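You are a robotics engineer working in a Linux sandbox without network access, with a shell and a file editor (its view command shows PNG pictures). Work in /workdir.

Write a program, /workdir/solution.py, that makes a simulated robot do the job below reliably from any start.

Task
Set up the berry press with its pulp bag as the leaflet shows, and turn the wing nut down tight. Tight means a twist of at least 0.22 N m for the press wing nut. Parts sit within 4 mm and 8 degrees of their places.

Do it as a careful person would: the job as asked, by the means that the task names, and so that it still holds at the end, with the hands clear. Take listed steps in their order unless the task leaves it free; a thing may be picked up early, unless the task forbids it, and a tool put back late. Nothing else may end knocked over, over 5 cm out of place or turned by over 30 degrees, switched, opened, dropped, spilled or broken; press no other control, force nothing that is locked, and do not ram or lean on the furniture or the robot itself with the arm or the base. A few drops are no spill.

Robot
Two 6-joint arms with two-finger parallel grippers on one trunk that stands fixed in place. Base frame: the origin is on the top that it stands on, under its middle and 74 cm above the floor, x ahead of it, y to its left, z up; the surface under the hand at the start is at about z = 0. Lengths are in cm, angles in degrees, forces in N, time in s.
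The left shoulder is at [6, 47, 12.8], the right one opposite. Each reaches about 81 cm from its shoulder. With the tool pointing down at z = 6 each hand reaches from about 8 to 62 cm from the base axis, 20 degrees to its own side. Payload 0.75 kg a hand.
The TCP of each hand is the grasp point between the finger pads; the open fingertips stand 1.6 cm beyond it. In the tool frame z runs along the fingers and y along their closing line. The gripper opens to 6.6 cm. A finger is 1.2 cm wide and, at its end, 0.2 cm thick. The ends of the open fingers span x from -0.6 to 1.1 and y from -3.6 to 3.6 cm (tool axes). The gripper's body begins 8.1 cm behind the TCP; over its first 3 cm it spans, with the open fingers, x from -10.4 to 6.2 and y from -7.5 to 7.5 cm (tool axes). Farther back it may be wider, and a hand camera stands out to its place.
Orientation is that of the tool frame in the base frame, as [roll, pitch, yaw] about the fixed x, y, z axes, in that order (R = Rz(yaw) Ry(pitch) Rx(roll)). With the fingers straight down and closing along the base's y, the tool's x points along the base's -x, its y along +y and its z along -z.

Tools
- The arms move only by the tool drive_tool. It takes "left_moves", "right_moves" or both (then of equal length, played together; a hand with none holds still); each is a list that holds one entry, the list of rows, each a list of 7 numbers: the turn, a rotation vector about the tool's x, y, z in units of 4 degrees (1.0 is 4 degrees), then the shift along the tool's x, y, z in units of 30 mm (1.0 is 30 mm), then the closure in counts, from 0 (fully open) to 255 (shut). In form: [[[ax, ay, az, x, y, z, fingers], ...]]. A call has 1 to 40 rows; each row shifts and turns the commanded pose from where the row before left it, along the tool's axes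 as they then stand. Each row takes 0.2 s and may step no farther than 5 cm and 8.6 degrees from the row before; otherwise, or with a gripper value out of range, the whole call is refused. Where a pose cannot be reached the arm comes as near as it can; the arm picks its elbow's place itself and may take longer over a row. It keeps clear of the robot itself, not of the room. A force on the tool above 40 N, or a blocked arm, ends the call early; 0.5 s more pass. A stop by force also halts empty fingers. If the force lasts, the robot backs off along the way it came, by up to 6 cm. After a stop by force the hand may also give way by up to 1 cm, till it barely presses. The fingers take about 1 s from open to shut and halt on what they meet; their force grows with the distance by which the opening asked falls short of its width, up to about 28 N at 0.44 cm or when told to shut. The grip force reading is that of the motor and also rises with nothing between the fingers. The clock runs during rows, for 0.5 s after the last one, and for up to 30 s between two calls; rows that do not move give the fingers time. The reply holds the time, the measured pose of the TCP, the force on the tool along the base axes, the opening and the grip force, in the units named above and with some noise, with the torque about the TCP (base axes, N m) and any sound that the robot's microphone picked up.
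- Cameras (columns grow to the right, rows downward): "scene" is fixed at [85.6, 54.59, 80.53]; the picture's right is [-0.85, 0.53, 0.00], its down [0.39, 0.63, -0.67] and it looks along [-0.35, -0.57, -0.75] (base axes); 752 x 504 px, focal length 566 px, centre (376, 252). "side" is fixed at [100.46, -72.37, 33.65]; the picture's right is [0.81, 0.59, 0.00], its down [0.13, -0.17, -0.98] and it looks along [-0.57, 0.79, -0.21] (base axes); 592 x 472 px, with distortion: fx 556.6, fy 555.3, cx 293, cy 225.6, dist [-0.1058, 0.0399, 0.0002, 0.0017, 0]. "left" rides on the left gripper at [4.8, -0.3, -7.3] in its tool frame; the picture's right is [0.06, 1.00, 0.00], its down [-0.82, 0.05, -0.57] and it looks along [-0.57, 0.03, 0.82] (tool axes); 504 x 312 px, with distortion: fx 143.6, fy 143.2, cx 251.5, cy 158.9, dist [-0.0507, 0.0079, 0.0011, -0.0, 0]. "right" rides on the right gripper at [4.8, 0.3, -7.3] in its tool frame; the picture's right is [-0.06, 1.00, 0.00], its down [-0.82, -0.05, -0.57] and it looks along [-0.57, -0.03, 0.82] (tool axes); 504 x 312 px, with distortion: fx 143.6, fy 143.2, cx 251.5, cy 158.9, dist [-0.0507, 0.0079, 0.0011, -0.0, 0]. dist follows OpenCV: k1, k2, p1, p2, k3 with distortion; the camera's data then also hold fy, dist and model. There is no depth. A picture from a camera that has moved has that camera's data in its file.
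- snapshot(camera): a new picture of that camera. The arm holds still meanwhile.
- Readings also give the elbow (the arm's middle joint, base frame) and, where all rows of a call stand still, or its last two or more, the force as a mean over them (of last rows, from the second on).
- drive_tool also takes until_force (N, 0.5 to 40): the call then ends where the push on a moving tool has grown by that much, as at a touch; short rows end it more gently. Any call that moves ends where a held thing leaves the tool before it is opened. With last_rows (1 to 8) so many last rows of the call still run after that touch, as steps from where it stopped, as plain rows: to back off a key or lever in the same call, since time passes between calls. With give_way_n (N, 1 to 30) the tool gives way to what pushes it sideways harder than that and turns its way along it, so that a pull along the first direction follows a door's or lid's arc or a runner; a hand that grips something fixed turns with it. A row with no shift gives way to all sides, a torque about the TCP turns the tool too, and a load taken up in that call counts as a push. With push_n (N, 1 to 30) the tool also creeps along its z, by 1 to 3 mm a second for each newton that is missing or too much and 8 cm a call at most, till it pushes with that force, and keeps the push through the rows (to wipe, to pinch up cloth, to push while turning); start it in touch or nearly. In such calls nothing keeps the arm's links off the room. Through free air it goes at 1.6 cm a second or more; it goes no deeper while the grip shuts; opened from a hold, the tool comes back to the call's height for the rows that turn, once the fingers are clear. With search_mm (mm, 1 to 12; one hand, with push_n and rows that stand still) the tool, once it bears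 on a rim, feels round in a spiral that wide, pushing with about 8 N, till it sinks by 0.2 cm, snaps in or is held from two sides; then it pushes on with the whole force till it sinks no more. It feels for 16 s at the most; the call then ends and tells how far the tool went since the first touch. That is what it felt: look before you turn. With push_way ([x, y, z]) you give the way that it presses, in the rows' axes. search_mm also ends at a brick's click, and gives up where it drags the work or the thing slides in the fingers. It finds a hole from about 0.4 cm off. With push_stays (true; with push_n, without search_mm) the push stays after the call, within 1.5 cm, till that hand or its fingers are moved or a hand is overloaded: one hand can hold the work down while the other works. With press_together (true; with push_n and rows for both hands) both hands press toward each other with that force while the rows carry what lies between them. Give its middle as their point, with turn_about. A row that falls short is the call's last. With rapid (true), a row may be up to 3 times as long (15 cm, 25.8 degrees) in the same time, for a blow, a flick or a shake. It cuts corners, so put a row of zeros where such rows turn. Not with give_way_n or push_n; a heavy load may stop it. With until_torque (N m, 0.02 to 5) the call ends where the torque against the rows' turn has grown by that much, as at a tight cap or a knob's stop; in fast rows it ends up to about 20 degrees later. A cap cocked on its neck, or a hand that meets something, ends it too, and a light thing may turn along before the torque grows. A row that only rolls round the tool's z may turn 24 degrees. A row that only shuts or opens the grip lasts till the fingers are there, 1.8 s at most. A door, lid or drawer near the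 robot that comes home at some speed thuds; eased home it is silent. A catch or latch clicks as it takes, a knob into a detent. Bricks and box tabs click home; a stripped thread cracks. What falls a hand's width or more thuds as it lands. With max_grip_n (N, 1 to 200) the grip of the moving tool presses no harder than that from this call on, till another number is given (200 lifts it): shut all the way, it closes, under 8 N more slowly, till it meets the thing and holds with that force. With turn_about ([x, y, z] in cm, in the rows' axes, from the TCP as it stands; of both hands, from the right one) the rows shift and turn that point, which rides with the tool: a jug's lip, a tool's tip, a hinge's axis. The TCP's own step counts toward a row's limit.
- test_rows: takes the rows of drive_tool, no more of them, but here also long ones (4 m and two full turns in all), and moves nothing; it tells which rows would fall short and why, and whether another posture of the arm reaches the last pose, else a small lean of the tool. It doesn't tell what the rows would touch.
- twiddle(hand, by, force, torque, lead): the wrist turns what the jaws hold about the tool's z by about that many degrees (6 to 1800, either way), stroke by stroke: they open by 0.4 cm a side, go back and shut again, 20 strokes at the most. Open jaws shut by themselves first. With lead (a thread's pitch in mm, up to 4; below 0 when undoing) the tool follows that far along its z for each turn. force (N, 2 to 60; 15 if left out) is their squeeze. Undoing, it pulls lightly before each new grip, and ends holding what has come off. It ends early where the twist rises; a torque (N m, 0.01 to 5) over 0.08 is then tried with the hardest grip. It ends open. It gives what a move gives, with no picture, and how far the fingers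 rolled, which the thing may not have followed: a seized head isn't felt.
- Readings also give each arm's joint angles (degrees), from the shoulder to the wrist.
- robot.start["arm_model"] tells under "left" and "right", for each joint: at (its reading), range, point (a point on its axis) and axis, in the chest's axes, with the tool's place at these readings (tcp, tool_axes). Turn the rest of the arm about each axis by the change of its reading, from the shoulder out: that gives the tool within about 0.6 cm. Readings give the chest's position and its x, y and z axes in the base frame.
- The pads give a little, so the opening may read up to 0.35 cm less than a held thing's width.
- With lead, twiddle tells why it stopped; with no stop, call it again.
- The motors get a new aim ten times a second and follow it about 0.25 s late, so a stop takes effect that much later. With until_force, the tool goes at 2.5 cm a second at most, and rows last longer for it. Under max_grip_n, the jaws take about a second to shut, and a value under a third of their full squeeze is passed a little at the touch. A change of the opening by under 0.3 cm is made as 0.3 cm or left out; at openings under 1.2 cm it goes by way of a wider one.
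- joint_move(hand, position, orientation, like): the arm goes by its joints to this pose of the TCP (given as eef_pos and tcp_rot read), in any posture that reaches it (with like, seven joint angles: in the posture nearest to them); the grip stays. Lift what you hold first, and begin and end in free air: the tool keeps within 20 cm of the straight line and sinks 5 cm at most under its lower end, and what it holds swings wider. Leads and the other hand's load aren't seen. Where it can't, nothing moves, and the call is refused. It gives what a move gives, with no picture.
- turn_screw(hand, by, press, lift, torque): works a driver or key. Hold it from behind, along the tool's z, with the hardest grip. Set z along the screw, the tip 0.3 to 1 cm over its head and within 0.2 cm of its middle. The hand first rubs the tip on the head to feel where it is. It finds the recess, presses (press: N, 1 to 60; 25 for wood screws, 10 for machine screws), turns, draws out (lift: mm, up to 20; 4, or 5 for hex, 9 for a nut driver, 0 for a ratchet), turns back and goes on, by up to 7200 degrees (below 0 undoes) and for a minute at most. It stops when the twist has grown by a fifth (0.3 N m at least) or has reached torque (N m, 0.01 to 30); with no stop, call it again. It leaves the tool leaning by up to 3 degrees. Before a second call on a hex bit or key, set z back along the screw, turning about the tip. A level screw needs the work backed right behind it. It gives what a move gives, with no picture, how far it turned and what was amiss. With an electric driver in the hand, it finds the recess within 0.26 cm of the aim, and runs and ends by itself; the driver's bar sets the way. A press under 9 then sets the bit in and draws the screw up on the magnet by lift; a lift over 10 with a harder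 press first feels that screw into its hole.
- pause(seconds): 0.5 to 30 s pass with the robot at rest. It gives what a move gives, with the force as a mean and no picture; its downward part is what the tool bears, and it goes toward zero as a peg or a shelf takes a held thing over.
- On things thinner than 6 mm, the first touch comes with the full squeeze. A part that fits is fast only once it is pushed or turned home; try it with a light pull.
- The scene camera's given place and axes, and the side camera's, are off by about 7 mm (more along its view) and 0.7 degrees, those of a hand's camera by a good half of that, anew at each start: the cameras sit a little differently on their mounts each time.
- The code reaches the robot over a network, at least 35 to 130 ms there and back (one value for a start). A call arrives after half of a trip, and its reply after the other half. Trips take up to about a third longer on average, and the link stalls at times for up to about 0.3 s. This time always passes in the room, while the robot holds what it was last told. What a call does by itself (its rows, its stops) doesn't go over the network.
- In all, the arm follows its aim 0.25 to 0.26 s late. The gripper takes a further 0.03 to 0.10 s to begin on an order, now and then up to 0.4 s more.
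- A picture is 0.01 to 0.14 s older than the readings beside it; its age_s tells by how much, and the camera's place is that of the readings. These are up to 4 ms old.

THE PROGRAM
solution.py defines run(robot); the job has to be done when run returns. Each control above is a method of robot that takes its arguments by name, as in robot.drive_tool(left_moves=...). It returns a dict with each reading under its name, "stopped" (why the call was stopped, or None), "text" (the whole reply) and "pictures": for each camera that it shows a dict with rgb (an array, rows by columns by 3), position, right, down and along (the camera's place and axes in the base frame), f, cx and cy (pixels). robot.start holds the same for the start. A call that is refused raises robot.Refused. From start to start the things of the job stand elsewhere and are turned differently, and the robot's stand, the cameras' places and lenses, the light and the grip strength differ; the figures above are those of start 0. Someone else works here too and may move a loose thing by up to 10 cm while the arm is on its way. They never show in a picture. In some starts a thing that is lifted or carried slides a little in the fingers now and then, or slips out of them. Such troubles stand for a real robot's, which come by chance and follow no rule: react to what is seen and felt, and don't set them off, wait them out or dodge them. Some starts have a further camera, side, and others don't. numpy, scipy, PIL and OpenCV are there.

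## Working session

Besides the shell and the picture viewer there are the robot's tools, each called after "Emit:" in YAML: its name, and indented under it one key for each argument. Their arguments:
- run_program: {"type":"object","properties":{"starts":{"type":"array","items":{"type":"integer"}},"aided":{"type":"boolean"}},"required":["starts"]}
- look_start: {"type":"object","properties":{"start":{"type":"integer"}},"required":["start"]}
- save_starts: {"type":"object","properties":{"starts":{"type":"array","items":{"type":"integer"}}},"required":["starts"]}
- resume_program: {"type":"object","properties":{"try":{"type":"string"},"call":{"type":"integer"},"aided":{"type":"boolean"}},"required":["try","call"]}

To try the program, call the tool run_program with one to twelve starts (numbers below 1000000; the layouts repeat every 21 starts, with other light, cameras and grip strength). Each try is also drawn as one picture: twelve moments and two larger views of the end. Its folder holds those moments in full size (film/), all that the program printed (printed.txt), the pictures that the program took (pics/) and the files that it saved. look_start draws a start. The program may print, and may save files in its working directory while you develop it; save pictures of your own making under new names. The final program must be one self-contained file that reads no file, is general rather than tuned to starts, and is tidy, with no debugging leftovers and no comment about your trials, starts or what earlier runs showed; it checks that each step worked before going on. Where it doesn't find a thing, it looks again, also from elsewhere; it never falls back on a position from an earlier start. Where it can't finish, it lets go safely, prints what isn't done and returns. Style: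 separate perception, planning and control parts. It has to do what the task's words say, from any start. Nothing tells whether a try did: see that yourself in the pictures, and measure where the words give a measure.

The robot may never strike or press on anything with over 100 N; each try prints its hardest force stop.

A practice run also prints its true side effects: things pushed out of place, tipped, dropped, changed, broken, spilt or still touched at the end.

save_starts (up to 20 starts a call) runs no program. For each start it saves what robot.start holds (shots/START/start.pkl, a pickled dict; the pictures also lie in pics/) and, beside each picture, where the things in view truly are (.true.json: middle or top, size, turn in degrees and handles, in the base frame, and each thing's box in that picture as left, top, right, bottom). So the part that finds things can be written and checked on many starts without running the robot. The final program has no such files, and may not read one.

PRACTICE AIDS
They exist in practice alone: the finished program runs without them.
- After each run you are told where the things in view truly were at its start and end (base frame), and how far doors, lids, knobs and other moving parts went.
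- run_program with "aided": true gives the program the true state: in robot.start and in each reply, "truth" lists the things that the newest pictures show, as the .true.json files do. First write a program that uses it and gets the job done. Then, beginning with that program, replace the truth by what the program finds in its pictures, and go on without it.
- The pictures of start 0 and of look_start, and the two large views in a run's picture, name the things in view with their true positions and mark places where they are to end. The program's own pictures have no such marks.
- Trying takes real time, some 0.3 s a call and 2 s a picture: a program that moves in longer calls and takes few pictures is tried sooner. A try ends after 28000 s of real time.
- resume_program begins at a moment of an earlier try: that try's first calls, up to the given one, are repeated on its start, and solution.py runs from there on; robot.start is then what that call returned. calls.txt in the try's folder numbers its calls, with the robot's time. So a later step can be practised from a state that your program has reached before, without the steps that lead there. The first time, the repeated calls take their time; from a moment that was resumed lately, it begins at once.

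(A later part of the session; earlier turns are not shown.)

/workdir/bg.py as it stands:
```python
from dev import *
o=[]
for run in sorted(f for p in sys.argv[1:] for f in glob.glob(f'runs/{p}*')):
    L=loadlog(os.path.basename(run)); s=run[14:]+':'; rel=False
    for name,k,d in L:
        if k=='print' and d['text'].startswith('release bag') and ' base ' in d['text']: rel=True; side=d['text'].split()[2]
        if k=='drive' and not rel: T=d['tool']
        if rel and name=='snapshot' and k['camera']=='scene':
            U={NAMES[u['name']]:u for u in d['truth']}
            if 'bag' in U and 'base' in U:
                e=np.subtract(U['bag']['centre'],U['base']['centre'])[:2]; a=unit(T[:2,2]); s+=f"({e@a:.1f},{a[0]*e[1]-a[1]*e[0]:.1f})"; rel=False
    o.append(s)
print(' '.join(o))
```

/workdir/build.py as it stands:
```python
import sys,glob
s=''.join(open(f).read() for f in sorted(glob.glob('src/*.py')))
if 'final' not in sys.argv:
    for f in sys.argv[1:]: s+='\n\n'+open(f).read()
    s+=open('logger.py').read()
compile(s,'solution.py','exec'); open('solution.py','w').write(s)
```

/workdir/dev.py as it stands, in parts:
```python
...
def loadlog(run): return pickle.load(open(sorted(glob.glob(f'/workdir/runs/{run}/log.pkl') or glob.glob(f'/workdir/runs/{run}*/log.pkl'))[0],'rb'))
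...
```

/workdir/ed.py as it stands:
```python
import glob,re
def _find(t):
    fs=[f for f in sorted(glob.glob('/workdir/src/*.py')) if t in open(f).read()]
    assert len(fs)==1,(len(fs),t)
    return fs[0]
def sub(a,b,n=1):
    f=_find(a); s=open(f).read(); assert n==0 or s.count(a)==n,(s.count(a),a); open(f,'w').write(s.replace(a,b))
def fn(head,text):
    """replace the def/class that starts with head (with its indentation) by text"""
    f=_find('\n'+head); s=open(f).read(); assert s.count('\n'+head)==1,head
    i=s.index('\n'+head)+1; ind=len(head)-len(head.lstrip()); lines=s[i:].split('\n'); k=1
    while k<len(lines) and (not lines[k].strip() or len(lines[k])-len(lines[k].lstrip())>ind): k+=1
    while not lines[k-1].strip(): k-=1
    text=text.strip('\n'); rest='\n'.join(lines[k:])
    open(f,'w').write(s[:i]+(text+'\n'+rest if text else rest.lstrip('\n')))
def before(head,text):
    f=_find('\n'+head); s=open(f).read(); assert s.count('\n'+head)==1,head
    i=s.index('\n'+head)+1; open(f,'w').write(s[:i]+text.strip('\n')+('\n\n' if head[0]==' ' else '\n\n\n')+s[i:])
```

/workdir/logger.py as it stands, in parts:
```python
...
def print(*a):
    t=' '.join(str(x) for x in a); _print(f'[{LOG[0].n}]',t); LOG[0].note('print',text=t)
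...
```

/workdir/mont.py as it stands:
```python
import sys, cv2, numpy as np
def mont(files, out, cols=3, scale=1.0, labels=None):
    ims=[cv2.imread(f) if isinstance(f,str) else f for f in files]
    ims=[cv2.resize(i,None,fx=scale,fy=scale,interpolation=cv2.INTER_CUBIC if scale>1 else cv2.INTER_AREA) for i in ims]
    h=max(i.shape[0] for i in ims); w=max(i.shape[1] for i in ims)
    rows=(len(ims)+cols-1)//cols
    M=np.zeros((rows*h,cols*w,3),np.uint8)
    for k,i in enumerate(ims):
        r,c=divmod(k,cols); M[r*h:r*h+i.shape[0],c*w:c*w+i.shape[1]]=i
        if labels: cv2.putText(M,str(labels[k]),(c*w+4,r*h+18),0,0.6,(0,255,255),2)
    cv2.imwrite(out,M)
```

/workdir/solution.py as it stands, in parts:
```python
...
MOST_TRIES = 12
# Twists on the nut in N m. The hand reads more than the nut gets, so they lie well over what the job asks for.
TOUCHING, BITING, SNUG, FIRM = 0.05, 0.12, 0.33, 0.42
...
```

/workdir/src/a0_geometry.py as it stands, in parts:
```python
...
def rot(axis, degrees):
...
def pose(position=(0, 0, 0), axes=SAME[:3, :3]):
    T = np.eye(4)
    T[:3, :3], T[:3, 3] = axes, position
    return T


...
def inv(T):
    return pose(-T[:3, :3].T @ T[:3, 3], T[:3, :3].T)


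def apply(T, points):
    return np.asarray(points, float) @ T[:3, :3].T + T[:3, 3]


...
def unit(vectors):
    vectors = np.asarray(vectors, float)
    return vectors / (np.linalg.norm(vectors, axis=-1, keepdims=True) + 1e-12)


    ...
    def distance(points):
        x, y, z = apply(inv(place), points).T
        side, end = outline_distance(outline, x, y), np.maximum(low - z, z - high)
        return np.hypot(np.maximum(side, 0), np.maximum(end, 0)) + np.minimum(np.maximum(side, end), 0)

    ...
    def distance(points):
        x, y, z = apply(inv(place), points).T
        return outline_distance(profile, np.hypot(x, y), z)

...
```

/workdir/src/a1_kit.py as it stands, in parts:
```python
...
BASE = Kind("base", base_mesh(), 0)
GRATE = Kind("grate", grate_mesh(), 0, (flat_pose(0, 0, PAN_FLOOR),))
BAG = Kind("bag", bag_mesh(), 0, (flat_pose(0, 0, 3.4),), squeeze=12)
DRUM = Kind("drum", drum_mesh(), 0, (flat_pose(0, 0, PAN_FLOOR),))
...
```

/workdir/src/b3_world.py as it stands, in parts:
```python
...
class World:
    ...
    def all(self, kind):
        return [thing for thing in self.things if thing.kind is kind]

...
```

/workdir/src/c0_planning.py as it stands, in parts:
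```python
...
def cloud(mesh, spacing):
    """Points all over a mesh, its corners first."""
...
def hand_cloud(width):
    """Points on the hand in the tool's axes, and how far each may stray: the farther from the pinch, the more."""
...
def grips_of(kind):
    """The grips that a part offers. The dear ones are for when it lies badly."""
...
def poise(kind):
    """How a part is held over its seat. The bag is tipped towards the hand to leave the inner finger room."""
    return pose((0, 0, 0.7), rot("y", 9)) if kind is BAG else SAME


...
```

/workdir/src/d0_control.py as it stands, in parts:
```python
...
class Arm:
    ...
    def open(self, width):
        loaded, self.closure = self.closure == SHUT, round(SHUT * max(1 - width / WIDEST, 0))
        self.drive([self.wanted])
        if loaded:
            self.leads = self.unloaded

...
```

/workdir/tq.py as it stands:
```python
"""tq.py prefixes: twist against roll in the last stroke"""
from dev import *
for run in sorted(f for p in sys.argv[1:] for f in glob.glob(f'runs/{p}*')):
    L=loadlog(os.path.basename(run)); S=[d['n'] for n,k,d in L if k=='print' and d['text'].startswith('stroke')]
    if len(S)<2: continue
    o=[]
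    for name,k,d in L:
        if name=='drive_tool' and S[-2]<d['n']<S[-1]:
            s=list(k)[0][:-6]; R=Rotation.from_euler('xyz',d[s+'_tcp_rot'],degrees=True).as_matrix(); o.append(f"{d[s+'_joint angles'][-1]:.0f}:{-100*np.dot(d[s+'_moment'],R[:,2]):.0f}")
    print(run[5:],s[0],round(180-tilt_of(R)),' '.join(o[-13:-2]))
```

Emit:
run_program:
  starts: [136,137,151,152,153,154]
  aided: true

```text
start 136: the program ran to its end; ended at 1328 s after 1048 calls; force stops 0; side effects: none; picture: runs/043_start136/film.png
truly, at the start (base frame, cm): berry press base middle [46.0, -2.2, 9.3], turned 83.0 degrees; drain grate middle [61.3, -9.2, 2.2], turned 158.0 degrees; berry pulp bag middle [57.2, -35.0, 2.9], turned 49.0 degrees; slatted press drum middle [39.8, -22.5, 4.4], turned 83.0 degrees; half-round press plate middle [41.1, 15.6, 2.5], turned 83.0 degrees; press block middle [47.4, 24.1, 1.9], turned 85.0 degrees; half-round press plate middle [51.3, 14.3, 2.5], turned -97.0 degrees; press block middle [43.9, 30.9, 1.9], turned 69.0 degrees; press yoke middle [62.5, 6.1, 2.2], turned -126.0 degrees; thrust ring middle [67.8, 24.0, 1.4], turned 81.0 degrees; press wing nut middle [60.2, 30.1, 2.3], turned 125.0 degrees; leaflet middle [24.3, 0.7, 14.2], turned 83.0 degrees; project board middle [40.6, -1.5, 0.5], turned 83.0 degrees
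truly, at the end (base frame, cm): berry press base middle [46.0, -2.2, 9.3], turned 82.0 degrees; berry pulp bag middle [46.0, -2.5, 6.3], turned 101.0 degrees; slatted press drum middle [46.0, -2.1, 7.2], turned 21.0 degrees; half-round press plate middle [43.4, -1.9, 9.9], turned 82.0 degrees; press block middle [45.8, -4.3, 11.9], turned -97.0 degrees; half-round press plate middle [48.6, -2.5, 9.9], turned -97.0 degrees; press block middle [46.4, -0.1, 11.9], turned -97.0 degrees; press yoke middle [46.0, -2.2, 13.6], turned -97.0 degrees; thrust ring middle [46.0, -2.2, 15.4], turned 44.0 degrees; press wing nut middle [46.0, -2.2, 17.3], turned 72.0 degrees; leaflet middle [24.3, 0.6, 14.2], turned 83.0 degrees; project board middle [40.6, -1.5, 0.5], turned 83.0 degrees
[1048] The press is set up and its wing nut is tight.

start 137: the program ran to its end; ended at 1279 s after 1024 calls; force stops 0; side effects: none; picture: runs/043_start137/film.png
truly, at the start (base frame, cm): berry press base middle [44.7, -0.2, 9.3], turned 89.0 degrees; drain grate middle [62.7, -3.9, 2.2], turned -9.0 degrees; berry pulp bag middle [55.7, -29.7, 2.9], turned -151.0 degrees; slatted press drum middle [41.0, -21.2, 4.4], turned 89.0 degrees; half-round press plate middle [37.8, 16.9, 2.5], turned 89.0 degrees; press block middle [43.0, 26.0, 1.9], turned 91.0 degrees; half-round press plate middle [48.0, 16.8, 2.5], turned -91.0 degrees; press block middle [37.7, 33.7, 1.9], turned 34.0 degrees; press yoke middle [61.3, 14.9, 2.2], turned -165.0 degrees; thrust ring middle [62.4, 33.4, 1.4], turned -63.0 degrees; press wing nut middle [60.0, 22.7, 2.3], turned -45.0 degrees; leaflet middle [22.8, 0.0, 14.2], turned 89.0 degrees; project board middle [39.2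, -0.1, 0.5], turned 89.0 degrees
truly, at the end (base frame, cm): berry press base middle [44.7, -0.2, 9.3], turned 89.0 degrees; berry pulp bag middle [44.7, -0.5, 6.3], turned -105.0 degrees; slatted press drum middle [44.7, -0.2, 7.2], turned 8.0 degrees; half-round press plate middle [42.2, -0.2, 9.9], turned 89.0 degrees; press block middle [44.7, -2.4, 11.9], turned 90.0 degrees; half-round press plate middle [47.5, -0.3, 9.9], turned -91.0 degrees; press block middle [44.7, 1.9, 11.9], turned 89.0 degrees; press yoke middle [44.8, -0.1, 13.6], turned 90.0 degrees; thrust ring middle [44.7, -0.2, 15.4], turned -171.0 degrees; press wing nut middle [44.7, -0.2, 17.3], turned -123.0 degrees; leaflet middle [22.9, 0.0, 14.2], turned 89.0 degrees; project board middle [39.2, -0.1, 0.5], turned 89.0 degrees
[1024] The press is set up and its wing nut is tight.

start 151: the program ran to its end; ended at 1282 s after 1075 calls; force stops 0; side effects: none; picture: runs/043_start151/film.png
truly, at the start (base frame, cm): berry press base middle [41.3, -1.9, 9.3], turned 91.0 degrees; drain grate middle [54.9, -13.2, 2.2], turned 91.0 degrees; berry pulp bag middle [58.1, -27.9, 2.9], turned -178.0 degrees; slatted press drum middle [38.1, -23.0, 4.4], turned 91.0 degrees; half-round press plate middle [33.9, 14.9, 2.5], turned 91.0 degrees; press block middle [38.9, 24.2, 1.9], turned 93.0 degrees; half-round press plate middle [44.1, 15.1, 2.5], turned -89.0 degrees; press block middle [57.8, 23.3, 1.9], turned 91.0 degrees; press yoke middle [60.0, 16.6, 2.2], turned -136.0 degrees; thrust ring middle [54.8, -3.2, 1.4], turned -38.0 degrees; press wing nut middle [55.2, 27.8, 2.3], turned 173.0 degrees; leaflet middle [19.4, -2.3, 14.2], turned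 91.0 degrees; project board middle [35.8, -2.0, 0.5], turned 91.0 degrees
truly, at the end (base frame, cm): berry press base middle [41.3, -2.0, 9.3], turned 91.0 degrees; berry pulp bag middle [41.2, -2.0, 6.3], turned -94.0 degrees; slatted press drum middle [41.2, -1.8, 7.2], turned 45.0 degrees; half-round press plate middle [38.7, -1.9, 9.9], turned 91.0 degrees; press block middle [41.2, -4.1, 11.9], turned 91.0 degrees; half-round press plate middle [44.0, -1.8, 9.9], turned -89.0 degrees; press block middle [41.3, 0.1, 11.9], turned 91.0 degrees; press yoke middle [41.3, -1.9, 13.6], turned -90.0 degrees; thrust ring middle [41.4, -2.0, 15.4], turned -15.0 degrees; press wing nut middle [41.3, -2.0, 17.3], turned 52.0 degrees; project board middle [35.8, -2.0, 0.5], turned 91.0 degrees; leaflet middle [19.4, -2.3, 14.2], turned 91.0 degrees
[1075] The press is set up and its wing nut is tight.

start 152: the program ran to its end; ended at 1231 s after 1025 calls; force stops 0; side effects: none; picture: runs/043_start152/film.png
truly, at the start (base frame, cm): berry press base middle [43.2, -4.7, 9.3], turned 98.0 degrees; drain grate middle [62.2, -13.3, 2.2], turned -153.0 degrees; berry pulp bag middle [62.2, -33.5, 2.9], turned -148.0 degrees; slatted press drum middle [42.8, -26.0, 4.4], turned 98.0 degrees; half-round press plate middle [33.6, 11.0, 2.5], turned 98.0 degrees; press block middle [37.3, 20.9, 1.9], turned 100.0 degrees; half-round press plate middle [43.7, 12.5, 2.5], turned -82.0 degrees; press block middle [36.1, 28.2, 1.9], turned -92.0 degrees; press yoke middle [57.5, 28.3, 2.2], turned -80.0 degrees; thrust ring middle [63.5, 14.1, 0.5], turned -49.0 degrees; press wing nut middle [46.7, 24.7, 2.3], turned 17.0 degrees;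 leaflet middle [21.5, -8.0, 14.2], turned 98.0 degrees; project board middle [37.7, -5.6, 0.5], turned 98.0 degrees
truly, at the end (base frame, cm): berry press base middle [43.1, -4.8, 9.3], turned 98.0 degrees; berry pulp bag middle [43.0, -5.0, 6.3], turned -101.0 degrees; slatted press drum middle [43.1, -4.7, 7.2], turned 28.0 degrees; half-round press plate middle [40.5, -5.1, 9.9], turned 98.0 degrees; press block middle [43.4, -6.8, 11.9], turned 99.0 degrees; half-round press plate middle [45.7, -4.4, 9.9], turned -82.0 degrees; press block middle [42.9, -2.7, 11.9], turned -82.0 degrees; press yoke middle [43.2, -4.7, 13.6], turned -82.0 degrees; thrust ring middle [43.1, -4.7, 15.4], turned -130.0 degrees; press wing nut middle [43.2, -4.8, 17.3], turned -117.0 degrees; leaflet middle [21.5, -8.0, 14.2], turned 98.0 degrees; project board middle [37.7, -5.6, 0.5], turned 98.0 degrees
[1025] The press is set up and its wing nut is tight.

start 153: the program ran to its end; ended at 1284 s after 1035 calls; force stops 0; side effects: none; picture: runs/043_start153/film.png
truly, at the start (base frame, cm): berry press base middle [43.3, -4.3, 9.3], turned 83.0 degrees; drain grate middle [60.4, -5.7, 2.2], turned 151.0 degrees; berry pulp bag middle [51.2, -34.2, 2.9], turned -83.0 degrees; slatted press drum middle [37.1, -24.6, 4.4], turned 83.0 degrees; half-round press plate middle [38.4, 13.5, 2.5], turned 83.0 degrees; press block middle [44.7, 22.0, 1.9], turned 85.0 degrees; half-round press plate middle [48.6, 12.2, 2.5], turned -97.0 degrees; press block middle [34.8, 26.7, 1.9], turned -163.0 degrees; press yoke middle [61.7, 20.9, 2.2], turned 19.0 degrees; thrust ring middle [53.6, 25.6, 1.4], turned -158.0 degrees; press wing nut middle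 [64.1, 6.8, 2.3], turned -122.0 degrees; leaflet middle [21.6, -1.4, 14.2], turned 83.0 degrees; project board middle [37.8, -3.6, 0.5], turned 83.0 degrees
truly, at the end (base frame, cm): berry press base middle [43.3, -4.3, 9.3], turned 82.0 degrees; berry pulp bag middle [43.3, -4.4, 6.3], turned -136.0 degrees; slatted press drum middle [43.3, -4.2, 7.2], turned 28.0 degrees; half-round press plate middle [40.6, -4.1, 9.9], turned 83.0 degrees; press block middle [43.0, -6.5, 11.9], turned -97.0 degrees; half-round press plate middle [45.9, -4.7, 9.9], turned -97.0 degrees; press block middle [43.6, -2.3, 11.9], turned -97.0 degrees; press yoke middle [43.3, -4.2, 13.6], turned -97.0 degrees; thrust ring middle [43.2, -4.2, 15.4], turned -111.0 degrees; press wing nut middle [43.3, -4.3, 17.3], turned -152.0 degrees; project board middle [37.8, -3.6, 0.5], turned 83.0 degrees; leaflet middle [21.6, -1.5, 14.2], turned 83.0 degrees
[1035] The press is set up and its wing nut is tight.

start 154: the program ran to its end; ended at 1541 s after 1176 calls; force stops 0; side effects: none; picture: runs/043_start154/film.png
truly, at the start (base frame, cm): berry press base middle [42.9, -2.3, 9.3], turned 87.0 degrees; drain grate middle [58.0, -14.7, 2.2], turned -82.0 degrees; berry pulp bag middle [52.6, -36.7, 2.9], turned 95.0 degrees; slatted press drum middle [38.3, -23.1, 4.4], turned 87.0 degrees; half-round press plate middle [36.7, 15.0, 2.5], turned 87.0 degrees; press block middle [42.2, 23.9, 1.9], turned 89.0 degrees; half-round press plate middle [49.9, 14.8, 2.5], turned 113.0 degrees; press block middle [34.3, 27.0, 1.9], turned 5.0 degrees; press yoke middle [60.6, 18.4, 2.2], turned -47.0 degrees; thrust ring middle [64.9, 3.0, 1.1], turned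 -39.0 degrees; press wing nut middle [53.5, 34.0, 1.3], turned 40.0 degrees; leaflet middle [21.0, -1.2, 14.2], turned 87.0 degrees; project board middle [37.4, -2.0, 0.5], turned 87.0 degrees
truly, at the end (base frame, cm): berry press base middle [42.9, -2.3, 9.3], turned 87.0 degrees; berry pulp bag middle [42.9, -2.6, 6.3], turned 64.0 degrees; slatted press drum middle [43.0, -2.3, 7.2], turned 35.0 degrees; half-round press plate middle [45.6, -2.5, 9.9], turned -93.0 degrees; press block middle [42.8, -4.5, 11.9], turned 87.0 degrees; half-round press plate middle [40.3, -2.2, 9.9], turned 87.0 degrees; press block middle [43.0, -0.4, 11.9], turned 87.0 degrees; press yoke middle [42.9, -2.3, 13.6], turned -94.0 degrees; thrust ring middle [43.0, -2.4, 15.4], turned -122.0 degrees; press wing nut middle [42.9, -2.3, 17.3], turned -123.0 degrees; project board middle [37.4, -2.0, 0.5], turned 87.0 degrees; leaflet middle [21.1, -1.2, 14.2], turned 87.0 degrees
[1176] The press is set up and its wing nut is tight.
```

```bash
cd /workdir && export OMP_NUM_THREADS=1 OPENBLAS_NUM_THREADS=1 && python bg.py 043 && python tq.py 043 && cat > bg2.py <<'EOF'
"""believed bag offset (along the tool, across) before release, after release, at the end"""
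from dev import *
R=[]
for run in sorted(f for p in sys.argv[1:] for f in glob.glob(f'runs/{p}*')):
    L=loadlog(os.path.basename(run)); looks=[d for name,k,d in L if k=='look']
    rel=[d for name,k,d in L if k=='print' and d['text'].startswith('release bag') and ' base ' in d['text']][0]; side=rel['text'].split()[2]
    dr=[d for name,k,d in L if k=='print' and d['text'].startswith('release drum') and ' base ' in d['text']][-1]
    b=[d for d in looks if d['n']<=rel['n']][-1]; a=unit(b['hands'][side][0][:2,2])
    def off(d):
        e=(apply(d['things'][3][0],BAG.mesh.centre)-apply(d['things'][1][0],(0,0,5.4)))[:2]; return [e@a,a[0]*e[1]-a[1]*e[0]]
    T=b['things'][3][0]; n=T[:2,2]
    R.append(off(b)+off([d for d in looks if d['n']>rel['n']][1])+off([d for d in looks if d['n']>dr['n']][1])+[np.degrees(n@a),np.degrees(a[0]*n[1]-a[1]*n[0]),T[2,3]-4.3])
R=np.array(R); print(R.mean(0)); print(R.std(0)); print(np.corrcoef(R.T)[2:4]); print(np.sort(np.hypot(*R[:,2:4].T))[-10:])
EOF
python bg2.py 037 040 041 042 043; python - <<'EOF'
from dev import *
for dx in (0,-.06,-.12,-.18):
  for tip in (9,):
    T=BAG.seats[0]@pose((dx,0,.7),rot('y',tip)); o=[]
    for g in grips_of(BAG)[:2]:
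        for w in (4.25,4.85,5.15):
            p,s=hand_cloud(w); P=apply(T@g.tool,p); d=np.minimum(BASE.mesh.distance(P),GRATE.mesh.distance(apply(inv(GRATE.seats[0]),P))); o.append(f'{d.min():.2f}/{(d/s).min():.2f}')
    print(dx,tip,o, GRATE.mesh.distance(apply(inv(GRATE.seats[0])@T,cloud(BAG.mesh,.2))).min())
EOF
```

```text
136:(-0.2,0.1) 137:(-0.3,-0.0) 151:(-0.2,0.1) 152:(-0.2,0.2) 153:(-0.1,-0.0) 154:(-0.2,0.0)
043_start136 r 22 16:39 18:36 21:38 22:48 24:41 26:35 28:47 30:56 32:57 34:60 36:63
043_start137 r 23 39:36 42:35 43:37 45:37 47:43 50:40 51:46 53:50 55:51 57:59 59:61
043_start151 r 16 43:35 45:38 47:40 49:43 51:42 53:53 55:53 57:34 59:55 60:57 63:61
043_start152 r 15 22:16 27:33 29:39 31:42 33:48 35:42 37:50 39:50 41:56 43:54 45:61
043_start153 r 16 60:29 63:33 64:30 66:38 68:31 70:37 72:45 74:46 76:53 78:55 80:62
043_start154 r 17 36:34 38:30 40:29 42:39 44:42 46:36 48:44 50:48 52:54 54:55 56:61
[-0.35  0.04 -0.17  0.04 -0.15  0.01 -9.12  0.15  0.73]
[0.06 0.06 0.09 0.11 0.1  0.09 0.58 0.55 0.09]
[[ 0.23  0.05  1.   -0.12  0.86 -0.2  -0.02  0.14  0.29]
 [-0.25  0.64 -0.12  1.    0.03  0.82 -0.09 -0.21  0.02]]
[0.29 0.29 0.3  0.3  0.31 0.35 0.35 0.36 0.36 0.37]
0 9 ['0.50/3.35', '0.37/2.47', '0.30/1.98', '0.50/3.35', '0.37/2.47', '0.30/1.98'] 0.05321978269865779
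-0.06 9 ['0.50/3.35', '0.35/2.34', '0.24/1.58', '0.50/3.35', '0.35/2.34', '0.24/1.58'] 0.11321978269865784
-0.12 9 ['0.50/3.35', '0.30/2.01', '0.18/1.18', '0.50/3.35', '0.30/2.01', '0.18/1.18'] 0.12592729037287786
-0.18 9 ['0.49/3.26', '0.24/1.61', '0.12/0.78', '0.49/3.26', '0.24/1.61', '0.12/0.78'] 0.12592729037287786
```

```bash
cd /workdir && python - <<'EOF'
from ed import *
sub('return pose((0, 0, 0.7), rot("y", 9)) if kind is BAG','return pose((-0.11, 0, 0.7), rot("y", 9)) if kind is BAG')
EOF
python build.py && python unused.py
```

```text
[] 2179
```

Emit:
run_program:
  starts: [155,156,157,158,159,160,161,162]
  aided: true

```text
start 155: the program ran to its end; ended at 1349 s after 1051 calls; force stops 0; side effects: none; picture: runs/044_start155/film.png
truly, at the start (base frame, cm): berry press base middle [40.7, -3.1, 9.3], turned 85.0 degrees; drain grate middle [53.2, -15.6, 2.2], turned 85.0 degrees; berry pulp bag middle [50.9, -37.1, 2.9], turned -64.0 degrees; slatted press drum middle [35.5, -23.7, 4.4], turned 85.0 degrees; half-round press plate middle [39.3, 15.8, 2.5], turned 14.0 degrees; press block middle [40.8, 23.2, 1.9], turned 87.0 degrees; half-round press plate middle [63.0, 21.2, 2.5], turned 81.0 degrees; press block middle [32.0, 28.1, 1.9], turned -95.0 degrees; press yoke middle [59.7, 10.1, 2.2], turned 59.0 degrees; thrust ring middle [59.0, -3.9, 1.4], turned -118.0 degrees; press wing nut middle [54.6, 29.2, 2.3], turned -31.0 degrees; leaflet middle [18.9, -1.3, 14.2], turned 85.0 degrees; project board middle [35.2, -2.6, 0.5], turned 85.0 degrees
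truly, at the end (base frame, cm): berry press base middle [40.7, -3.0, 9.3], turned 85.0 degrees; berry pulp bag middle [40.8, -3.1, 6.3], turned -85.0 degrees; slatted press drum middle [40.7, -3.0, 7.2], turned 91.0 degrees; half-round press plate middle [38.1, -2.9, 9.9], turned 85.0 degrees; press block middle [40.5, -5.1, 11.9], turned 85.0 degrees; half-round press plate middle [43.5, -3.3, 9.9], turned -95.0 degrees; press block middle [41.0, -1.1, 11.9], turned 85.0 degrees; press yoke middle [40.7, -3.0, 13.6], turned 85.0 degrees; thrust ring middle [40.6, -3.1, 15.4], turned -105.0 degrees; press wing nut middle [40.7, -3.0, 17.3], turned -118.0 degrees; project board middle [35.2, -2.6, 0.5], turned 85.0 degrees; leaflet middle [18.9, -1.3, 14.2], turned 85.0 degrees
[39] Setback: the right hand is empty
[49]  find grate True was 0.00 moved 3.3 [-11.5 -13.5   0. ] tilt 0
[49]     match 0.82 err 0.2 true tilt 0 z 2.2
[561] Setback: the left hand is empty
[571]  find yoke True was 0.00 moved 8.3 [ 15.1 -17.6  -0.1] tilt 0
[571]     match 0.75 err 0.3 true tilt 0 z 2.2
[1051] The press is set up and its wing nut is tight.

start 156: the program ran to its end; ended at 1281 s after 1076 calls; force stops 0; side effects: none; picture: runs/044_start156/film.png
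truly, at the start (base frame, cm): berry press base middle [43.4, 1.0, 9.3], turned 93.0 degrees; drain grate middle [59.5, -2.0, 2.2], turned 110.0 degrees; berry pulp bag middle [57.3, -33.1, 2.8], turned -135.0 degrees; slatted press drum middle [41.0, -20.2, 4.4], turned 93.0 degrees; half-round press plate middle [35.4, 17.6, 2.5], turned 93.0 degrees; press block middle [38.9, 28.8, 1.9], turned -63.0 degrees; half-round press plate middle [52.3, 23.8, 2.5], turned 91.0 degrees; press block middle [60.9, 31.4, 1.9], turned -154.0 degrees; press yoke middle [52.1, 36.8, 1.9], turned -166.0 degrees; thrust ring middle [56.6, 14.5, 1.4], turned -155.0 degrees; press wing nut middle [62.2, 13.9, 2.3], turned 86.0 degrees; leaflet middle [21.6, -0.1, 14.2], turned 93.0 degrees; project board middle [37.9, 0.7, 0.5], turned 93.0 degrees
truly, at the end (base frame, cm): berry press base middle [43.5, 1.0, 9.3], turned 93.0 degrees; berry pulp bag middle [43.5, 0.8, 6.3], turned 3.0 degrees; slatted press drum middle [43.5, 0.9, 7.2], turned -2.0 degrees; half-round press plate middle [46.1, 1.1, 9.9], turned -87.0 degrees; press block middle [43.6, -1.1, 11.9], turned 94.0 degrees; half-round press plate middle [41.0, 0.9, 9.9], turned 93.0 degrees; press block middle [43.3, 3.1, 11.9], turned -87.0 degrees; press yoke middle [43.5, 1.0, 13.6], turned 93.0 degrees; thrust ring middle [43.5, 1.0, 15.4], turned 155.0 degrees; press wing nut middle [43.5, 1.0, 17.3], turned 53.0 degrees; leaflet middle [21.6, -0.2, 14.2], turned 93.0 degrees; project board middle [37.9, 0.7, 0.5], turned 93.0 degrees
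[125] Setback: the right hand is empty
[135]  find bag True was 0.00 moved 3.6 [-34.1 -11.6  -0.2] tilt 11
[135]     match 0.57 err 0.5 true tilt 11 z 2.8
[1076] The press is set up and its wing nut is tight.

start 157: the program ran to its end; ended at 1340 s after 1082 calls; force stops 0; side effects: none; picture: runs/044_start157/film.png
truly, at the start (base frame, cm): berry press base middle [46.0, -2.2, 9.3], turned 83.0 degrees; drain grate middle [61.3, -9.2, 2.2], turned 158.0 degrees; berry pulp bag middle [57.2, -35.0, 2.9], turned 49.0 degrees; slatted press drum middle [39.8, -22.5, 4.4], turned 83.0 degrees; half-round press plate middle [41.1, 15.6, 2.5], turned 83.0 degrees; press block middle [47.4, 24.1, 1.9], turned 85.0 degrees; half-round press plate middle [51.3, 14.3, 2.5], turned -97.0 degrees; press block middle [43.9, 30.9, 1.9], turned 69.0 degrees; press yoke middle [62.5, 6.1, 2.2], turned -126.0 degrees; thrust ring middle [67.8, 24.0, 1.4], turned 81.0 degrees; press wing nut middle [60.2, 30.1, 2.3], turned 125.0 degrees; leaflet middle [24.3, 0.7, 14.2], turned 83.0 degrees; project board middle [40.6, -1.5, 0.5], turned 83.0 degrees
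truly, at the end (base frame, cm): berry press base middle [46.1, -2.2, 9.3], turned 82.0 degrees; berry pulp bag middle [46.2, -2.2, 6.3], turned 37.0 degrees; slatted press drum middle [46.2, -2.3, 7.2], turned 71.0 degrees; half-round press plate middle [43.5, -1.9, 9.9], turned 82.0 degrees; press block middle [45.9, -4.3, 11.9], turned 82.0 degrees; half-round press plate middle [48.9, -2.6, 9.9], turned -98.0 degrees; press block middle [46.5, -0.2, 11.9], turned -97.0 degrees; press yoke middle [46.1, -2.2, 13.6], turned -97.0 degrees; thrust ring middle [46.1, -2.1, 15.4], turned 44.0 degrees; press wing nut middle [46.1, -2.2, 17.3], turned 73.0 degrees; leaflet middle [24.3, 0.7, 14.2], turned 83.0 degrees; project board middle [40.6, -1.5, 0.5], turned 83.0 degrees
[478]  find block True was 0.11 moved 7.7 [28.3  9.4 -0.1] tilt 0
[478]     match 0.77 err 0.2 true tilt 0 z 1.9
[478] Setback: the block isn't where it was
[1082] The press is set up and its wing nut is tight.

start 158: the program ran to its end; ended at 1366 s after 1073 calls; force stops 0; side effects: none; picture: runs/044_start158/film.png
truly, at the start (base frame, cm): berry press base middle [44.7, -0.2, 9.3], turned 89.0 degrees; drain grate middle [62.7, -3.9, 2.2], turned -9.0 degrees; berry pulp bag middle [55.7, -29.7, 2.9], turned -151.0 degrees; slatted press drum middle [41.0, -21.2, 4.4], turned 89.0 degrees; half-round press plate middle [37.8, 16.9, 2.5], turned 89.0 degrees; press block middle [43.0, 26.0, 1.9], turned 91.0 degrees; half-round press plate middle [48.0, 16.8, 2.5], turned -91.0 degrees; press block middle [37.8, 33.7, 1.9], turned 34.0 degrees; press yoke middle [61.3, 14.9, 2.2], turned -165.0 degrees; thrust ring middle [62.4, 33.4, 1.4], turned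 -63.0 degrees; press wing nut middle [60.0, 22.6, 2.3], turned -45.0 degrees; leaflet middle [22.8, 0.0, 14.2], turned 89.0 degrees; project board middle [39.2, -0.2, 0.5], turned 89.0 degrees
truly, at the end (base frame, cm): berry press base middle [44.8, -0.2, 9.3], turned 89.0 degrees; berry pulp bag middle [44.7, -0.2, 6.3], turned -122.0 degrees; slatted press drum middle [44.5, -0.1, 7.2], turned 7.0 degrees; half-round press plate middle [42.1, -0.2, 9.9], turned 89.0 degrees; press block middle [44.7, -2.3, 11.9], turned 89.0 degrees; half-round press plate middle [47.3, -0.3, 9.9], turned -91.0 degrees; press block middle [44.8, 1.9, 11.9], turned 88.0 degrees; press yoke middle [44.7, -0.1, 13.6], turned 89.0 degrees; thrust ring middle [44.8, -0.1, 15.4], turned 180.0 degrees; press wing nut middle [44.8, -0.2, 17.3], turned -126.0 degrees; leaflet middle [22.9, 0.0, 14.2], turned 89.0 degrees; project board middle [39.2, -0.2, 0.5], turned 89.0 degrees
[1073] The press is set up and its wing nut is tight.

start 159: the program ran to its end; ended at 1375 s after 1149 calls; force stops 0; side effects: none; picture: runs/044_start159/film.png
truly, at the start (base frame, cm): berry press base middle [42.9, -2.9, 9.3], turned 89.0 degrees; drain grate middle [56.3, -14.5, 2.2], turned 89.0 degrees; berry pulp bag middle [58.8, -29.4, 2.9], turned 28.0 degrees; slatted press drum middle [40.2, -28.3, 4.4], turned 110.0 degrees; half-round press plate middle [36.0, 14.2, 2.5], turned 89.0 degrees; press block middle [31.6, 24.4, 1.9], turned 99.0 degrees; half-round press plate middle [44.8, 29.9, 2.5], turned -16.0 degrees; press block middle [57.7, 19.0, 1.9], turned -169.0 degrees; press yoke middle [59.9, -2.8, 2.2], turned -176.0 degrees; thrust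 ring middle [49.9, 9.3, 1.4], turned -118.0 degrees; press wing nut middle [57.0, 28.2, 2.3], turned 171.0 degrees; leaflet middle [21.0, -2.6, 14.2], turned 89.0 degrees; project board middle [37.4, -2.8, 0.5], turned 89.0 degrees
truly, at the end (base frame, cm): berry press base middle [42.9, -2.9, 9.3], turned 89.0 degrees; berry pulp bag middle [42.9, -2.9, 6.3], turned 59.0 degrees; slatted press drum middle [43.1, -2.9, 7.2], turned 61.0 degrees; half-round press plate middle [45.6, -2.9, 9.9], turned -90.0 degrees; press block middle [42.9, -4.9, 11.9], turned 90.0 degrees; half-round press plate middle [40.3, -2.8, 9.9], turned 89.0 degrees; press block middle [43.1, -0.8, 11.9], turned -90.0 degrees; press yoke middle [43.0, -2.9, 13.6], turned -91.0 degrees; thrust ring middle [43.0, -2.9, 15.4], turned -114.0 degrees; press wing nut middle [42.9, -2.9, 17.3], turned 77.0 degrees; project board middle [37.4, -2.8, 0.5], turned 89.0 degrees; leaflet middle [21.1, -2.6, 14.2], turned 89.0 degrees
[1149] The press is set up and its wing nut is tight.

start 160: the program ran to its end; ended at 1323 s after 1051 calls; force stops 0; side effects: none; picture: runs/044_start160/film.png
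truly, at the start (base frame, cm): berry press base middle [39.2, -1.1, 9.3], turned 87.0 degrees; drain grate middle [52.1, -13.2, 2.2], turned 87.0 degrees; berry pulp bag middle [50.3, -31.0, 2.9], turned 98.0 degrees; slatted press drum middle [34.7, -21.9, 4.4], turned 87.0 degrees; half-round press plate middle [32.9, 16.3, 2.5], turned 87.0 degrees; press block middle [38.4, 25.2, 1.9], turned 89.0 degrees; half-round press plate middle [43.1, 15.8, 2.5], turned -93.0 degrees; press block middle [38.7, 30.2, 1.9], turned 85.0 degrees; press yoke middle [54.9, 11.5, 2.2], turned 137.0 degrees; thrust ring middle [60.2, 0.2, 1.4], turned -43.0 degrees; press wing nut middle [59.3, 30.7, 2.3], turned -107.0 degrees; leaflet middle [17.3, 0.0, 14.2], turned 87.0 degrees; project board middle [33.7, -0.8, 0.5], turned 87.0 degrees
truly, at the end (base frame, cm): berry press base middle [39.2, -1.1, 9.3], turned 87.0 degrees; berry pulp bag middle [39.2, -1.1, 6.3], turned 69.0 degrees; slatted press drum middle [39.1, -1.0, 7.2], turned 25.0 degrees; half-round press plate middle [36.5, -0.8, 9.9], turned 87.0 degrees; press block middle [39.0, -3.1, 11.9], turned -93.0 degrees; half-round press plate middle [41.8, -1.1, 9.9], turned -93.0 degrees; press block middle [39.2, 1.2, 11.9], turned -93.0 degrees; press yoke middle [39.1, -1.0, 13.6], turned 87.0 degrees; thrust ring middle [39.1, -1.1, 15.4], turned 4.0 degrees; press wing nut middle [39.2, -1.1, 17.3], turned 1.0 degrees; project board middle [33.7, -0.8, 0.5], turned 87.0 degrees; leaflet middle [17.3, 0.0, 14.2], turned 87.0 degrees
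[476]  find block True was 0.08 moved 8.5 [26.2 10.5 -0.1] tilt 0
[476]     match 0.73 err 0.4 true tilt 0 z 1.9
[476] Setback: the block isn't where it was
[1051] The press is set up and its wing nut is tight.

start 161: the program ran to its end; ended at 1399 s after 1150 calls; force stops 0; side effects: none; picture: runs/044_start161/film.png
truly, at the start (base frame, cm): berry press base middle [45.7, -3.8, 9.3], turned 85.0 degrees; drain grate middle [61.6, -8.3, 2.2], turned -104.0 degrees; berry pulp bag middle [60.8, -35.7, 2.9], turned 101.0 degrees; slatted press drum middle [41.9, -24.7, 4.4], turned 180.0 degrees; half-round press plate middle [40.0, 13.7, 2.5], turned 85.0 degrees; press block middle [41.6, 22.2, 1.9], turned 91.0 degrees; half-round press plate middle [50.2, 12.9, 2.5], turned -95.0 degrees; press block middle [44.1, 29.6, 1.9], turned 180.0 degrees; press yoke middle [63.9, 8.3, 2.2], turned -118.0 degrees; thrust ring middle [49.4, -15.1, 1.4], turned -8.0 degrees; press wing nut middle [62.4, 28.8, 2.3], turned 17.0 degrees; leaflet middle [23.9, -2.0, 14.2], turned 85.0 degrees; project board middle [40.2, -3.3, 0.5], turned 85.0 degrees
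truly, at the end (base frame, cm): berry press base middle [45.7, -3.8, 9.3], turned 85.0 degrees; berry pulp bag middle [45.6, -4.0, 6.3], turned -175.0 degrees; slatted press drum middle [45.6, -3.7, 7.2], turned 92.0 degrees; half-round press plate middle [43.1, -3.7, 9.9], turned 85.0 degrees; press block middle [45.4, -5.9, 11.9], turned 85.0 degrees; half-round press plate middle [48.3, -4.1, 9.9], turned -95.0 degrees; press block middle [45.9, -1.8, 11.9], turned -95.0 degrees; press yoke middle [45.7, -3.7, 13.6], turned -95.0 degrees; thrust ring middle [45.6, -3.7, 15.4], turned -10.0 degrees; press wing nut middle [45.7, -3.8, 17.3], turned -90.0 degrees; leaflet middle [23.9, -2.0, 14.2], turned 85.0 degrees; project board middle [40.2, -3.3, 0.5], turned 85.0 degrees
[615]     match 0.31 err 0.3 true tilt 0 z 1.4
[623] Setback: the right hand is empty
[633]  find ring True was 0.00 moved 3.5 [-11.1  -4.4  -0. ] tilt 0
[633]     match 0.75 err 0.4 true tilt 0 z 1.4
[638]     match 0.41 err 0.4 true tilt 0 z 1.4
[652] Setback: the right hand is empty
[662]  find ring True was 0.00 moved 11.9 [-10.7  -5.1  -0. ] tilt 0
[662]     match 0.75 err 0.4 true tilt 0 z 1.4
[667]     match 0.44 err 0.3 true tilt 0 z 1.4
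[1150] The press is set up and its wing nut is tight.

start 162: the program ran to its end; ended at 1265 s after 1049 calls; force stops 0; side effects: none; picture: runs/044_start162/film.png
truly, at the start (base frame, cm): berry press base middle [40.2, 0.1, 9.3], turned 83.0 degrees; drain grate middle [55.6, -11.6, 2.2], turned -6.0 degrees; berry pulp bag middle [51.5, -32.5, 2.9], turned -172.0 degrees; slatted press drum middle [35.9, -22.8, 4.4], turned 83.0 degrees; half-round press plate middle [35.1, 17.8, 2.5], turned 83.0 degrees; press block middle [38.4, 28.2, 1.9], turned -122.0 degrees; half-round press plate middle [45.2, 16.6, 2.5], turned -97.0 degrees; press block middle [64.7, 29.8, 1.9], turned 178.0 degrees; press yoke middle [56.0, 18.1, 2.2], turned 152.0 degrees; thrust ring middle [55.1, -1.5, 1.4], turned -87.0 degrees; press wing nut middle [55.0, 32.0, 2.3], turned -65.0 degrees; leaflet middle [18.5, 2.6, 14.2], turned 83.0 degrees; project board middle [34.7, 0.7, 0.5], turned 83.0 degrees
truly, at the end (base frame, cm): berry press base middle [40.2, 0.1, 9.3], turned 83.0 degrees; berry pulp bag middle [40.2, 0.1, 6.3], turned 138.0 degrees; slatted press drum middle [40.2, 0.2, 7.2], turned 27.0 degrees; half-round press plate middle [37.6, 0.4, 9.9], turned 83.0 degrees; press block middle [40.5, 2.1, 11.9], turned 83.0 degrees; half-round press plate middle [42.9, -0.3, 9.9], turned -97.0 degrees; press block middle [39.9, -2.0, 11.9], turned -97.0 degrees; press yoke middle [40.2, 0.2, 13.6], turned 83.0 degrees; thrust ring middle [40.2, 0.1, 15.4], turned -87.0 degrees; press wing nut middle [40.2, 0.1, 17.3], turned -113.0 degrees; leaflet middle [18.5, 2.6, 14.2], turned 83.0 degrees; project board middle [34.8,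 0.7, 0.5], turned 83.0 degrees
[1049] The press is set up and its wing nut is tight.
```

```bash
cd /workdir && export OMP_NUM_THREADS=1 OPENBLAS_NUM_THREADS=1 && cp -r src old/src_044 && python bg2.py 044 | sed -n '1,2p;5p'; python ck.py 044 | cut -c1-100; python tl.py 044_start161 610 672 | grep -v -E "survey|match" | cut -c1-190 | awk '$1>=615&&$1<=623 || $1>=633&&$1<=652 || $1==610 || $1==662'
```

```text
[-0.22 -0.01 -0.12 -0.01 -0.1  -0.03 -9.02  0.39  0.76]
[0.03 0.07 0.08 0.08 0.08 0.08 0.25 0.73 0.07]
[0.09 0.11 0.12 0.13 0.16 0.2  0.23 0.24]
044_start155  gr 0.03 ba 0.14 dr 0.01 pl 0.13 pl 0.19 bl 0.02 bl 0.23 yo 0.06 ri 0.17 nu 0.01 | gras
044_start156  ba 0.20 dr 0.10 pl 0.05 pl 0.13 bl 0.01 bl 0.09 yo 0.06 ri 0.10 nu 0.01 | grasps 11 ai
044_start157  gr 0.03 ba 0.10 dr 0.14 pl 0.07 pl 0.20 bl 0.10 bl 0.13 yo 0.06 ri 0.14 nu 0.01 | gras
044_start158  gr 0.10 ba 0.10 dr 0.32 pl 0.09 pl 0.14 bl 0.06 bl 0.04 yo 0.15 ri 0.14 nu 0.01 | gras
044_start159  gr 0.03 ba 0.00 dr 0.20 pl 0.09 pl 0.06 bl 0.11 bl 0.16 yo 0.12 ri 0.14 nu 0.01 | gras
044_start160  ba 0.00 dr 0.14 pl 0.18 pl 0.14 bl 0.13 bl 0.23 yo 0.15 ri 0.14 nu 0.01 | grasps 11 ai
044_start161  gr 0.10 ba 0.22 dr 0.14 pl 0.13 pl 0.08 bl 0.12 bl 0.09 yo 0.12 ri 0.17 nu 0.01 | gras
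044_start162  gr 0.10 ba 0.00 dr 0.10 pl 0.03 pl 0.12 bl 0.10 bl 0.05 yo 0.12 ri 0.10 nu 0.01 | gras
610 LOOK ['scene', 'side', 'left', 'right'] 
610 # grasp ring right cost 0.3 skew 0 base lean 36
615 LOOK ['right', 'scene', 'side'] 
615 #  find ring True was 0.31 moved 0.0 [-11.   -4.6  -0. ] tilt 0
616 r [ 49.64 -15.89   3.46] lag [-0.16 -0.02  0.04] F [1 1 3] w 4.94
617 r [ 49.73 -15.82   3.39] lag [-0.06  0.05 -0.03] F [-4 -2  3] w 4.94
618 LOOK ['right'] 
619 r [ 49.32 -14.83   1.73] lag [-0.08 -0.07 -0.08] F [ 0 -1  3] w 4.94
620 r [ 49.33 -14.8    1.73] lag [-0.06 -0.04 -0.07] F [-12  -6   2] w 4.94
621 r [ 49.34 -14.73   1.74] lag [-0.05  0.03 -0.06] F [3 0 4] w 3.09
622 LOOK ['right']  ring 0.1 [ 49.39 -14.78   0.88] tilt 0.2
623   >> ['stopped in row 6 (right hand): the held thing left the tool; the commanded pose is now the measured one']
623 # Setback: the right hand is empty
623 # recover
633 LOOK ['scene', 'side', 'left', 'right'] 
633 #  find ring True was 0.00 moved 3.5 [-11.1  -4.4  -0. ] tilt 0
633 # grasp ring right cost 0.4 skew 0 base lean 27
634 r [ 41.81 -32.59  26.32] lag [-0.08 -0.12  0.16] F [6 2 4] w 4.97
635 r [ 49.12 -16.87   5.7 ] lag [ 0.07 -0.04 -0.11] F [-10  -5   0] w 4.97
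638 LOOK ['right', 'scene', 'side'] 
638 #  find ring True was 0.41 moved 0.0 [-11.1  -4.4  -0. ] tilt 0
639 r [ 49.17 -15.67   3.57] lag [ 0.04  0.04 -0.01] F [-11  -6   2] w 4.97
640 LOOK ['right'] 
641 r [ 49.3  -14.81   1.84] lag [0.1  0.01 0.04] F [-8 -4  2] w 4.97
642 r [ 49.35 -14.69   1.91] lag [0.15 0.12 0.12] F [3 1 1] w 4.97
643 r [ 49.09 -14.76   1.7 ] lag [-0.1   0.05 -0.1 ] F [4 2 2] w 4.97
644 r [ 49.09 -14.76   1.7 ] lag [-0.11  0.06 -0.1 ] F [4 2 0] w 4.97
645 r [ 49.09 -14.81   1.69] lag [-0.1  0.  -0.1] F [-2 -1 -3] w 4.97
646 r [ 49.17 -14.8    1.7 ] lag [-0.03  0.01 -0.09] F [0 1 0] w 3.09
647 LOOK ['right']  ring 0.14 [ 49.22 -14.82   0.88] tilt 0.1
648 r [ 49.1  -14.81   4.17] lag [-0.11  0.01 -0.22] F [-1  0 -5] w 3.09
651 LOOK ['right', 'scene', 'side']  ring 0.48 [ 49.07 -14.77   4.19] tilt 0.6 err [-0.03  0.33 -0.11  0.    0.62]
651 # carry ring right cost 0.4 skew 0 base lean 27
652   >> ['stopped in row 7 (right hand): the held thing left the tool; the commanded pose is now the measured one']
652 # Setback: the right hand is empty
652 # recover
662 LOOK ['scene', 'side', 'left', 'right'] 
662 #  find ring True was 0.00 moved 11.9 [-10.7  -5.1  -0. ] tilt 0
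662 # grasp ring right cost 0.4 skew 0 base lean 27
```

```bash
cd /workdir && export OMP_NUM_THREADS=1 OPENBLAS_NUM_THREADS=1 && for p in 036 037 040 041 043 044; do python ck.py $p; done > tmp/all.txt; python - <<'EOF'
import re,numpy as np,collections
D=collections.defaultdict(list)
for l in open('tmp/all.txt'):
    if '037_start108' in l: continue
    for k,v in re.findall(r' (\w\w) (\d+\.\d\d)',l.split('|')[0]): D[k].append(float(v))
for k,v in D.items(): print(k,len(v),'rms %.2f'%np.sqrt(np.mean(np.square(v))),np.sort(v)[-5:])
from dev import *
R=[]
for run in sorted(f for p in ('040','041','043','044') for f in glob.glob(f'runs/{p}*')):
    L=loadlog(os.path.basename(run)); looks=[d for name,k,d in L if k=='look']
    rel=[d for name,k,d in L if k=='print' and d['text'].startswith('release drum') and ' base ' in d['text']][-1]; side=rel['text'].split()[2]
    pl=[d for name,k,d in L if k=='print' and d['text'].startswith('release plate') and ' base ' in d['text']][-1]
    b=[d for d in looks if d['n']<=rel['n']][-1]; a=unit(b['hands'][side][0][:2,2])
    def off(d):
        e=(apply(d['things'][5][0],DRUM.mesh.centre)-apply(d['things'][1][0],(0,0,6.3)))[:2]; return [e@a,a[0]*e[1]-a[1]*e[0]]
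    R.append(off(b)+off([d for d in looks if d['n']>rel['n']][1])+off([d for d in looks if d['n']>pl['n']][1])+off(looks[-1]))
    if run[-3:] in('158','142'): print(run,np.array(R[-1]))
R=np.array(R); print(R.mean(0),R.std(0),np.sort(np.hypot(*R[:,6:].T))[-6:])
EOF
```

```text
ba 51 rms 0.17 [0.3  0.3  0.3  0.3  0.32]
dr 51 rms 0.14 [0.22 0.22 0.22 0.28 0.32]
pl 102 rms 0.12 [0.2  0.21 0.23 0.27 0.29]
bl 102 rms 0.12 [0.21 0.22 0.23 0.23 0.24]
yo 51 rms 0.12 [0.15 0.15 0.15 0.15 0.15]
ri 51 rms 0.14 [0.17 0.17 0.17 0.17 0.17]
nu 51 rms 0.02 [0.01 0.01 0.01 0.1  0.1 ]
gr 29 rms 0.10 [0.1  0.1  0.1  0.14 0.14]
runs/041_start142 [ 0.07 -0.11  0.16 -0.    0.08  0.15  0.06  0.24]
runs/044_start158 [-0.07 -0.02 -0.06  0.   -0.11  0.12 -0.1   0.25]
[ 0.04 -0.02  0.05 -0.    0.04  0.01  0.04  0.01] [0.08 0.05 0.07 0.04 0.07 0.08 0.07 0.1 ] [0.16 0.19 0.2  0.22 0.24 0.27]
```

```bash
cd /workdir && python - <<'EOF'
from ed import *
sub("The hand reads more than the nut gets, so they lie well over what the job asks for.","The hand may read more than the nut gets, so the last two exceed what is asked for.")
EOF
python build.py final && python unused.py && grep -n -E "truth|pickle|open\(.*['\"]|imwrite|LOG|Logged" solution.py; grep -n "print(" solution.py; tail -15 solution.py; cp solution.py old/final_045.py; ls runs | sed 's/.*start//' | sort -n | uniq | tail -1
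```

```text
[] 2179
2158:                print("Setback:", setback)
2173:        print("Giving up:", reason)
2178:    print("Not done: " + "; ".join(left) if left else "The press is set up and its wing nut is tight.")
                self.calibrate()
            self.world.survey()


def run(robot):
    job = Job(robot)
    try:
        job.work()
    except Exception as reason:  # whatever ends the work, the hands have to let go and clear off
        print("Giving up:", reason)
        job.let_go()
    left = [f"the {thing.kind.name} isn't in its place" for thing in job.undone()]
    if not job.tight:
        left.append("the nut isn't tight")
    print("Not done: " + "; ".join(left) if left else "The press is set up and its wing nut is tight.")
162
```

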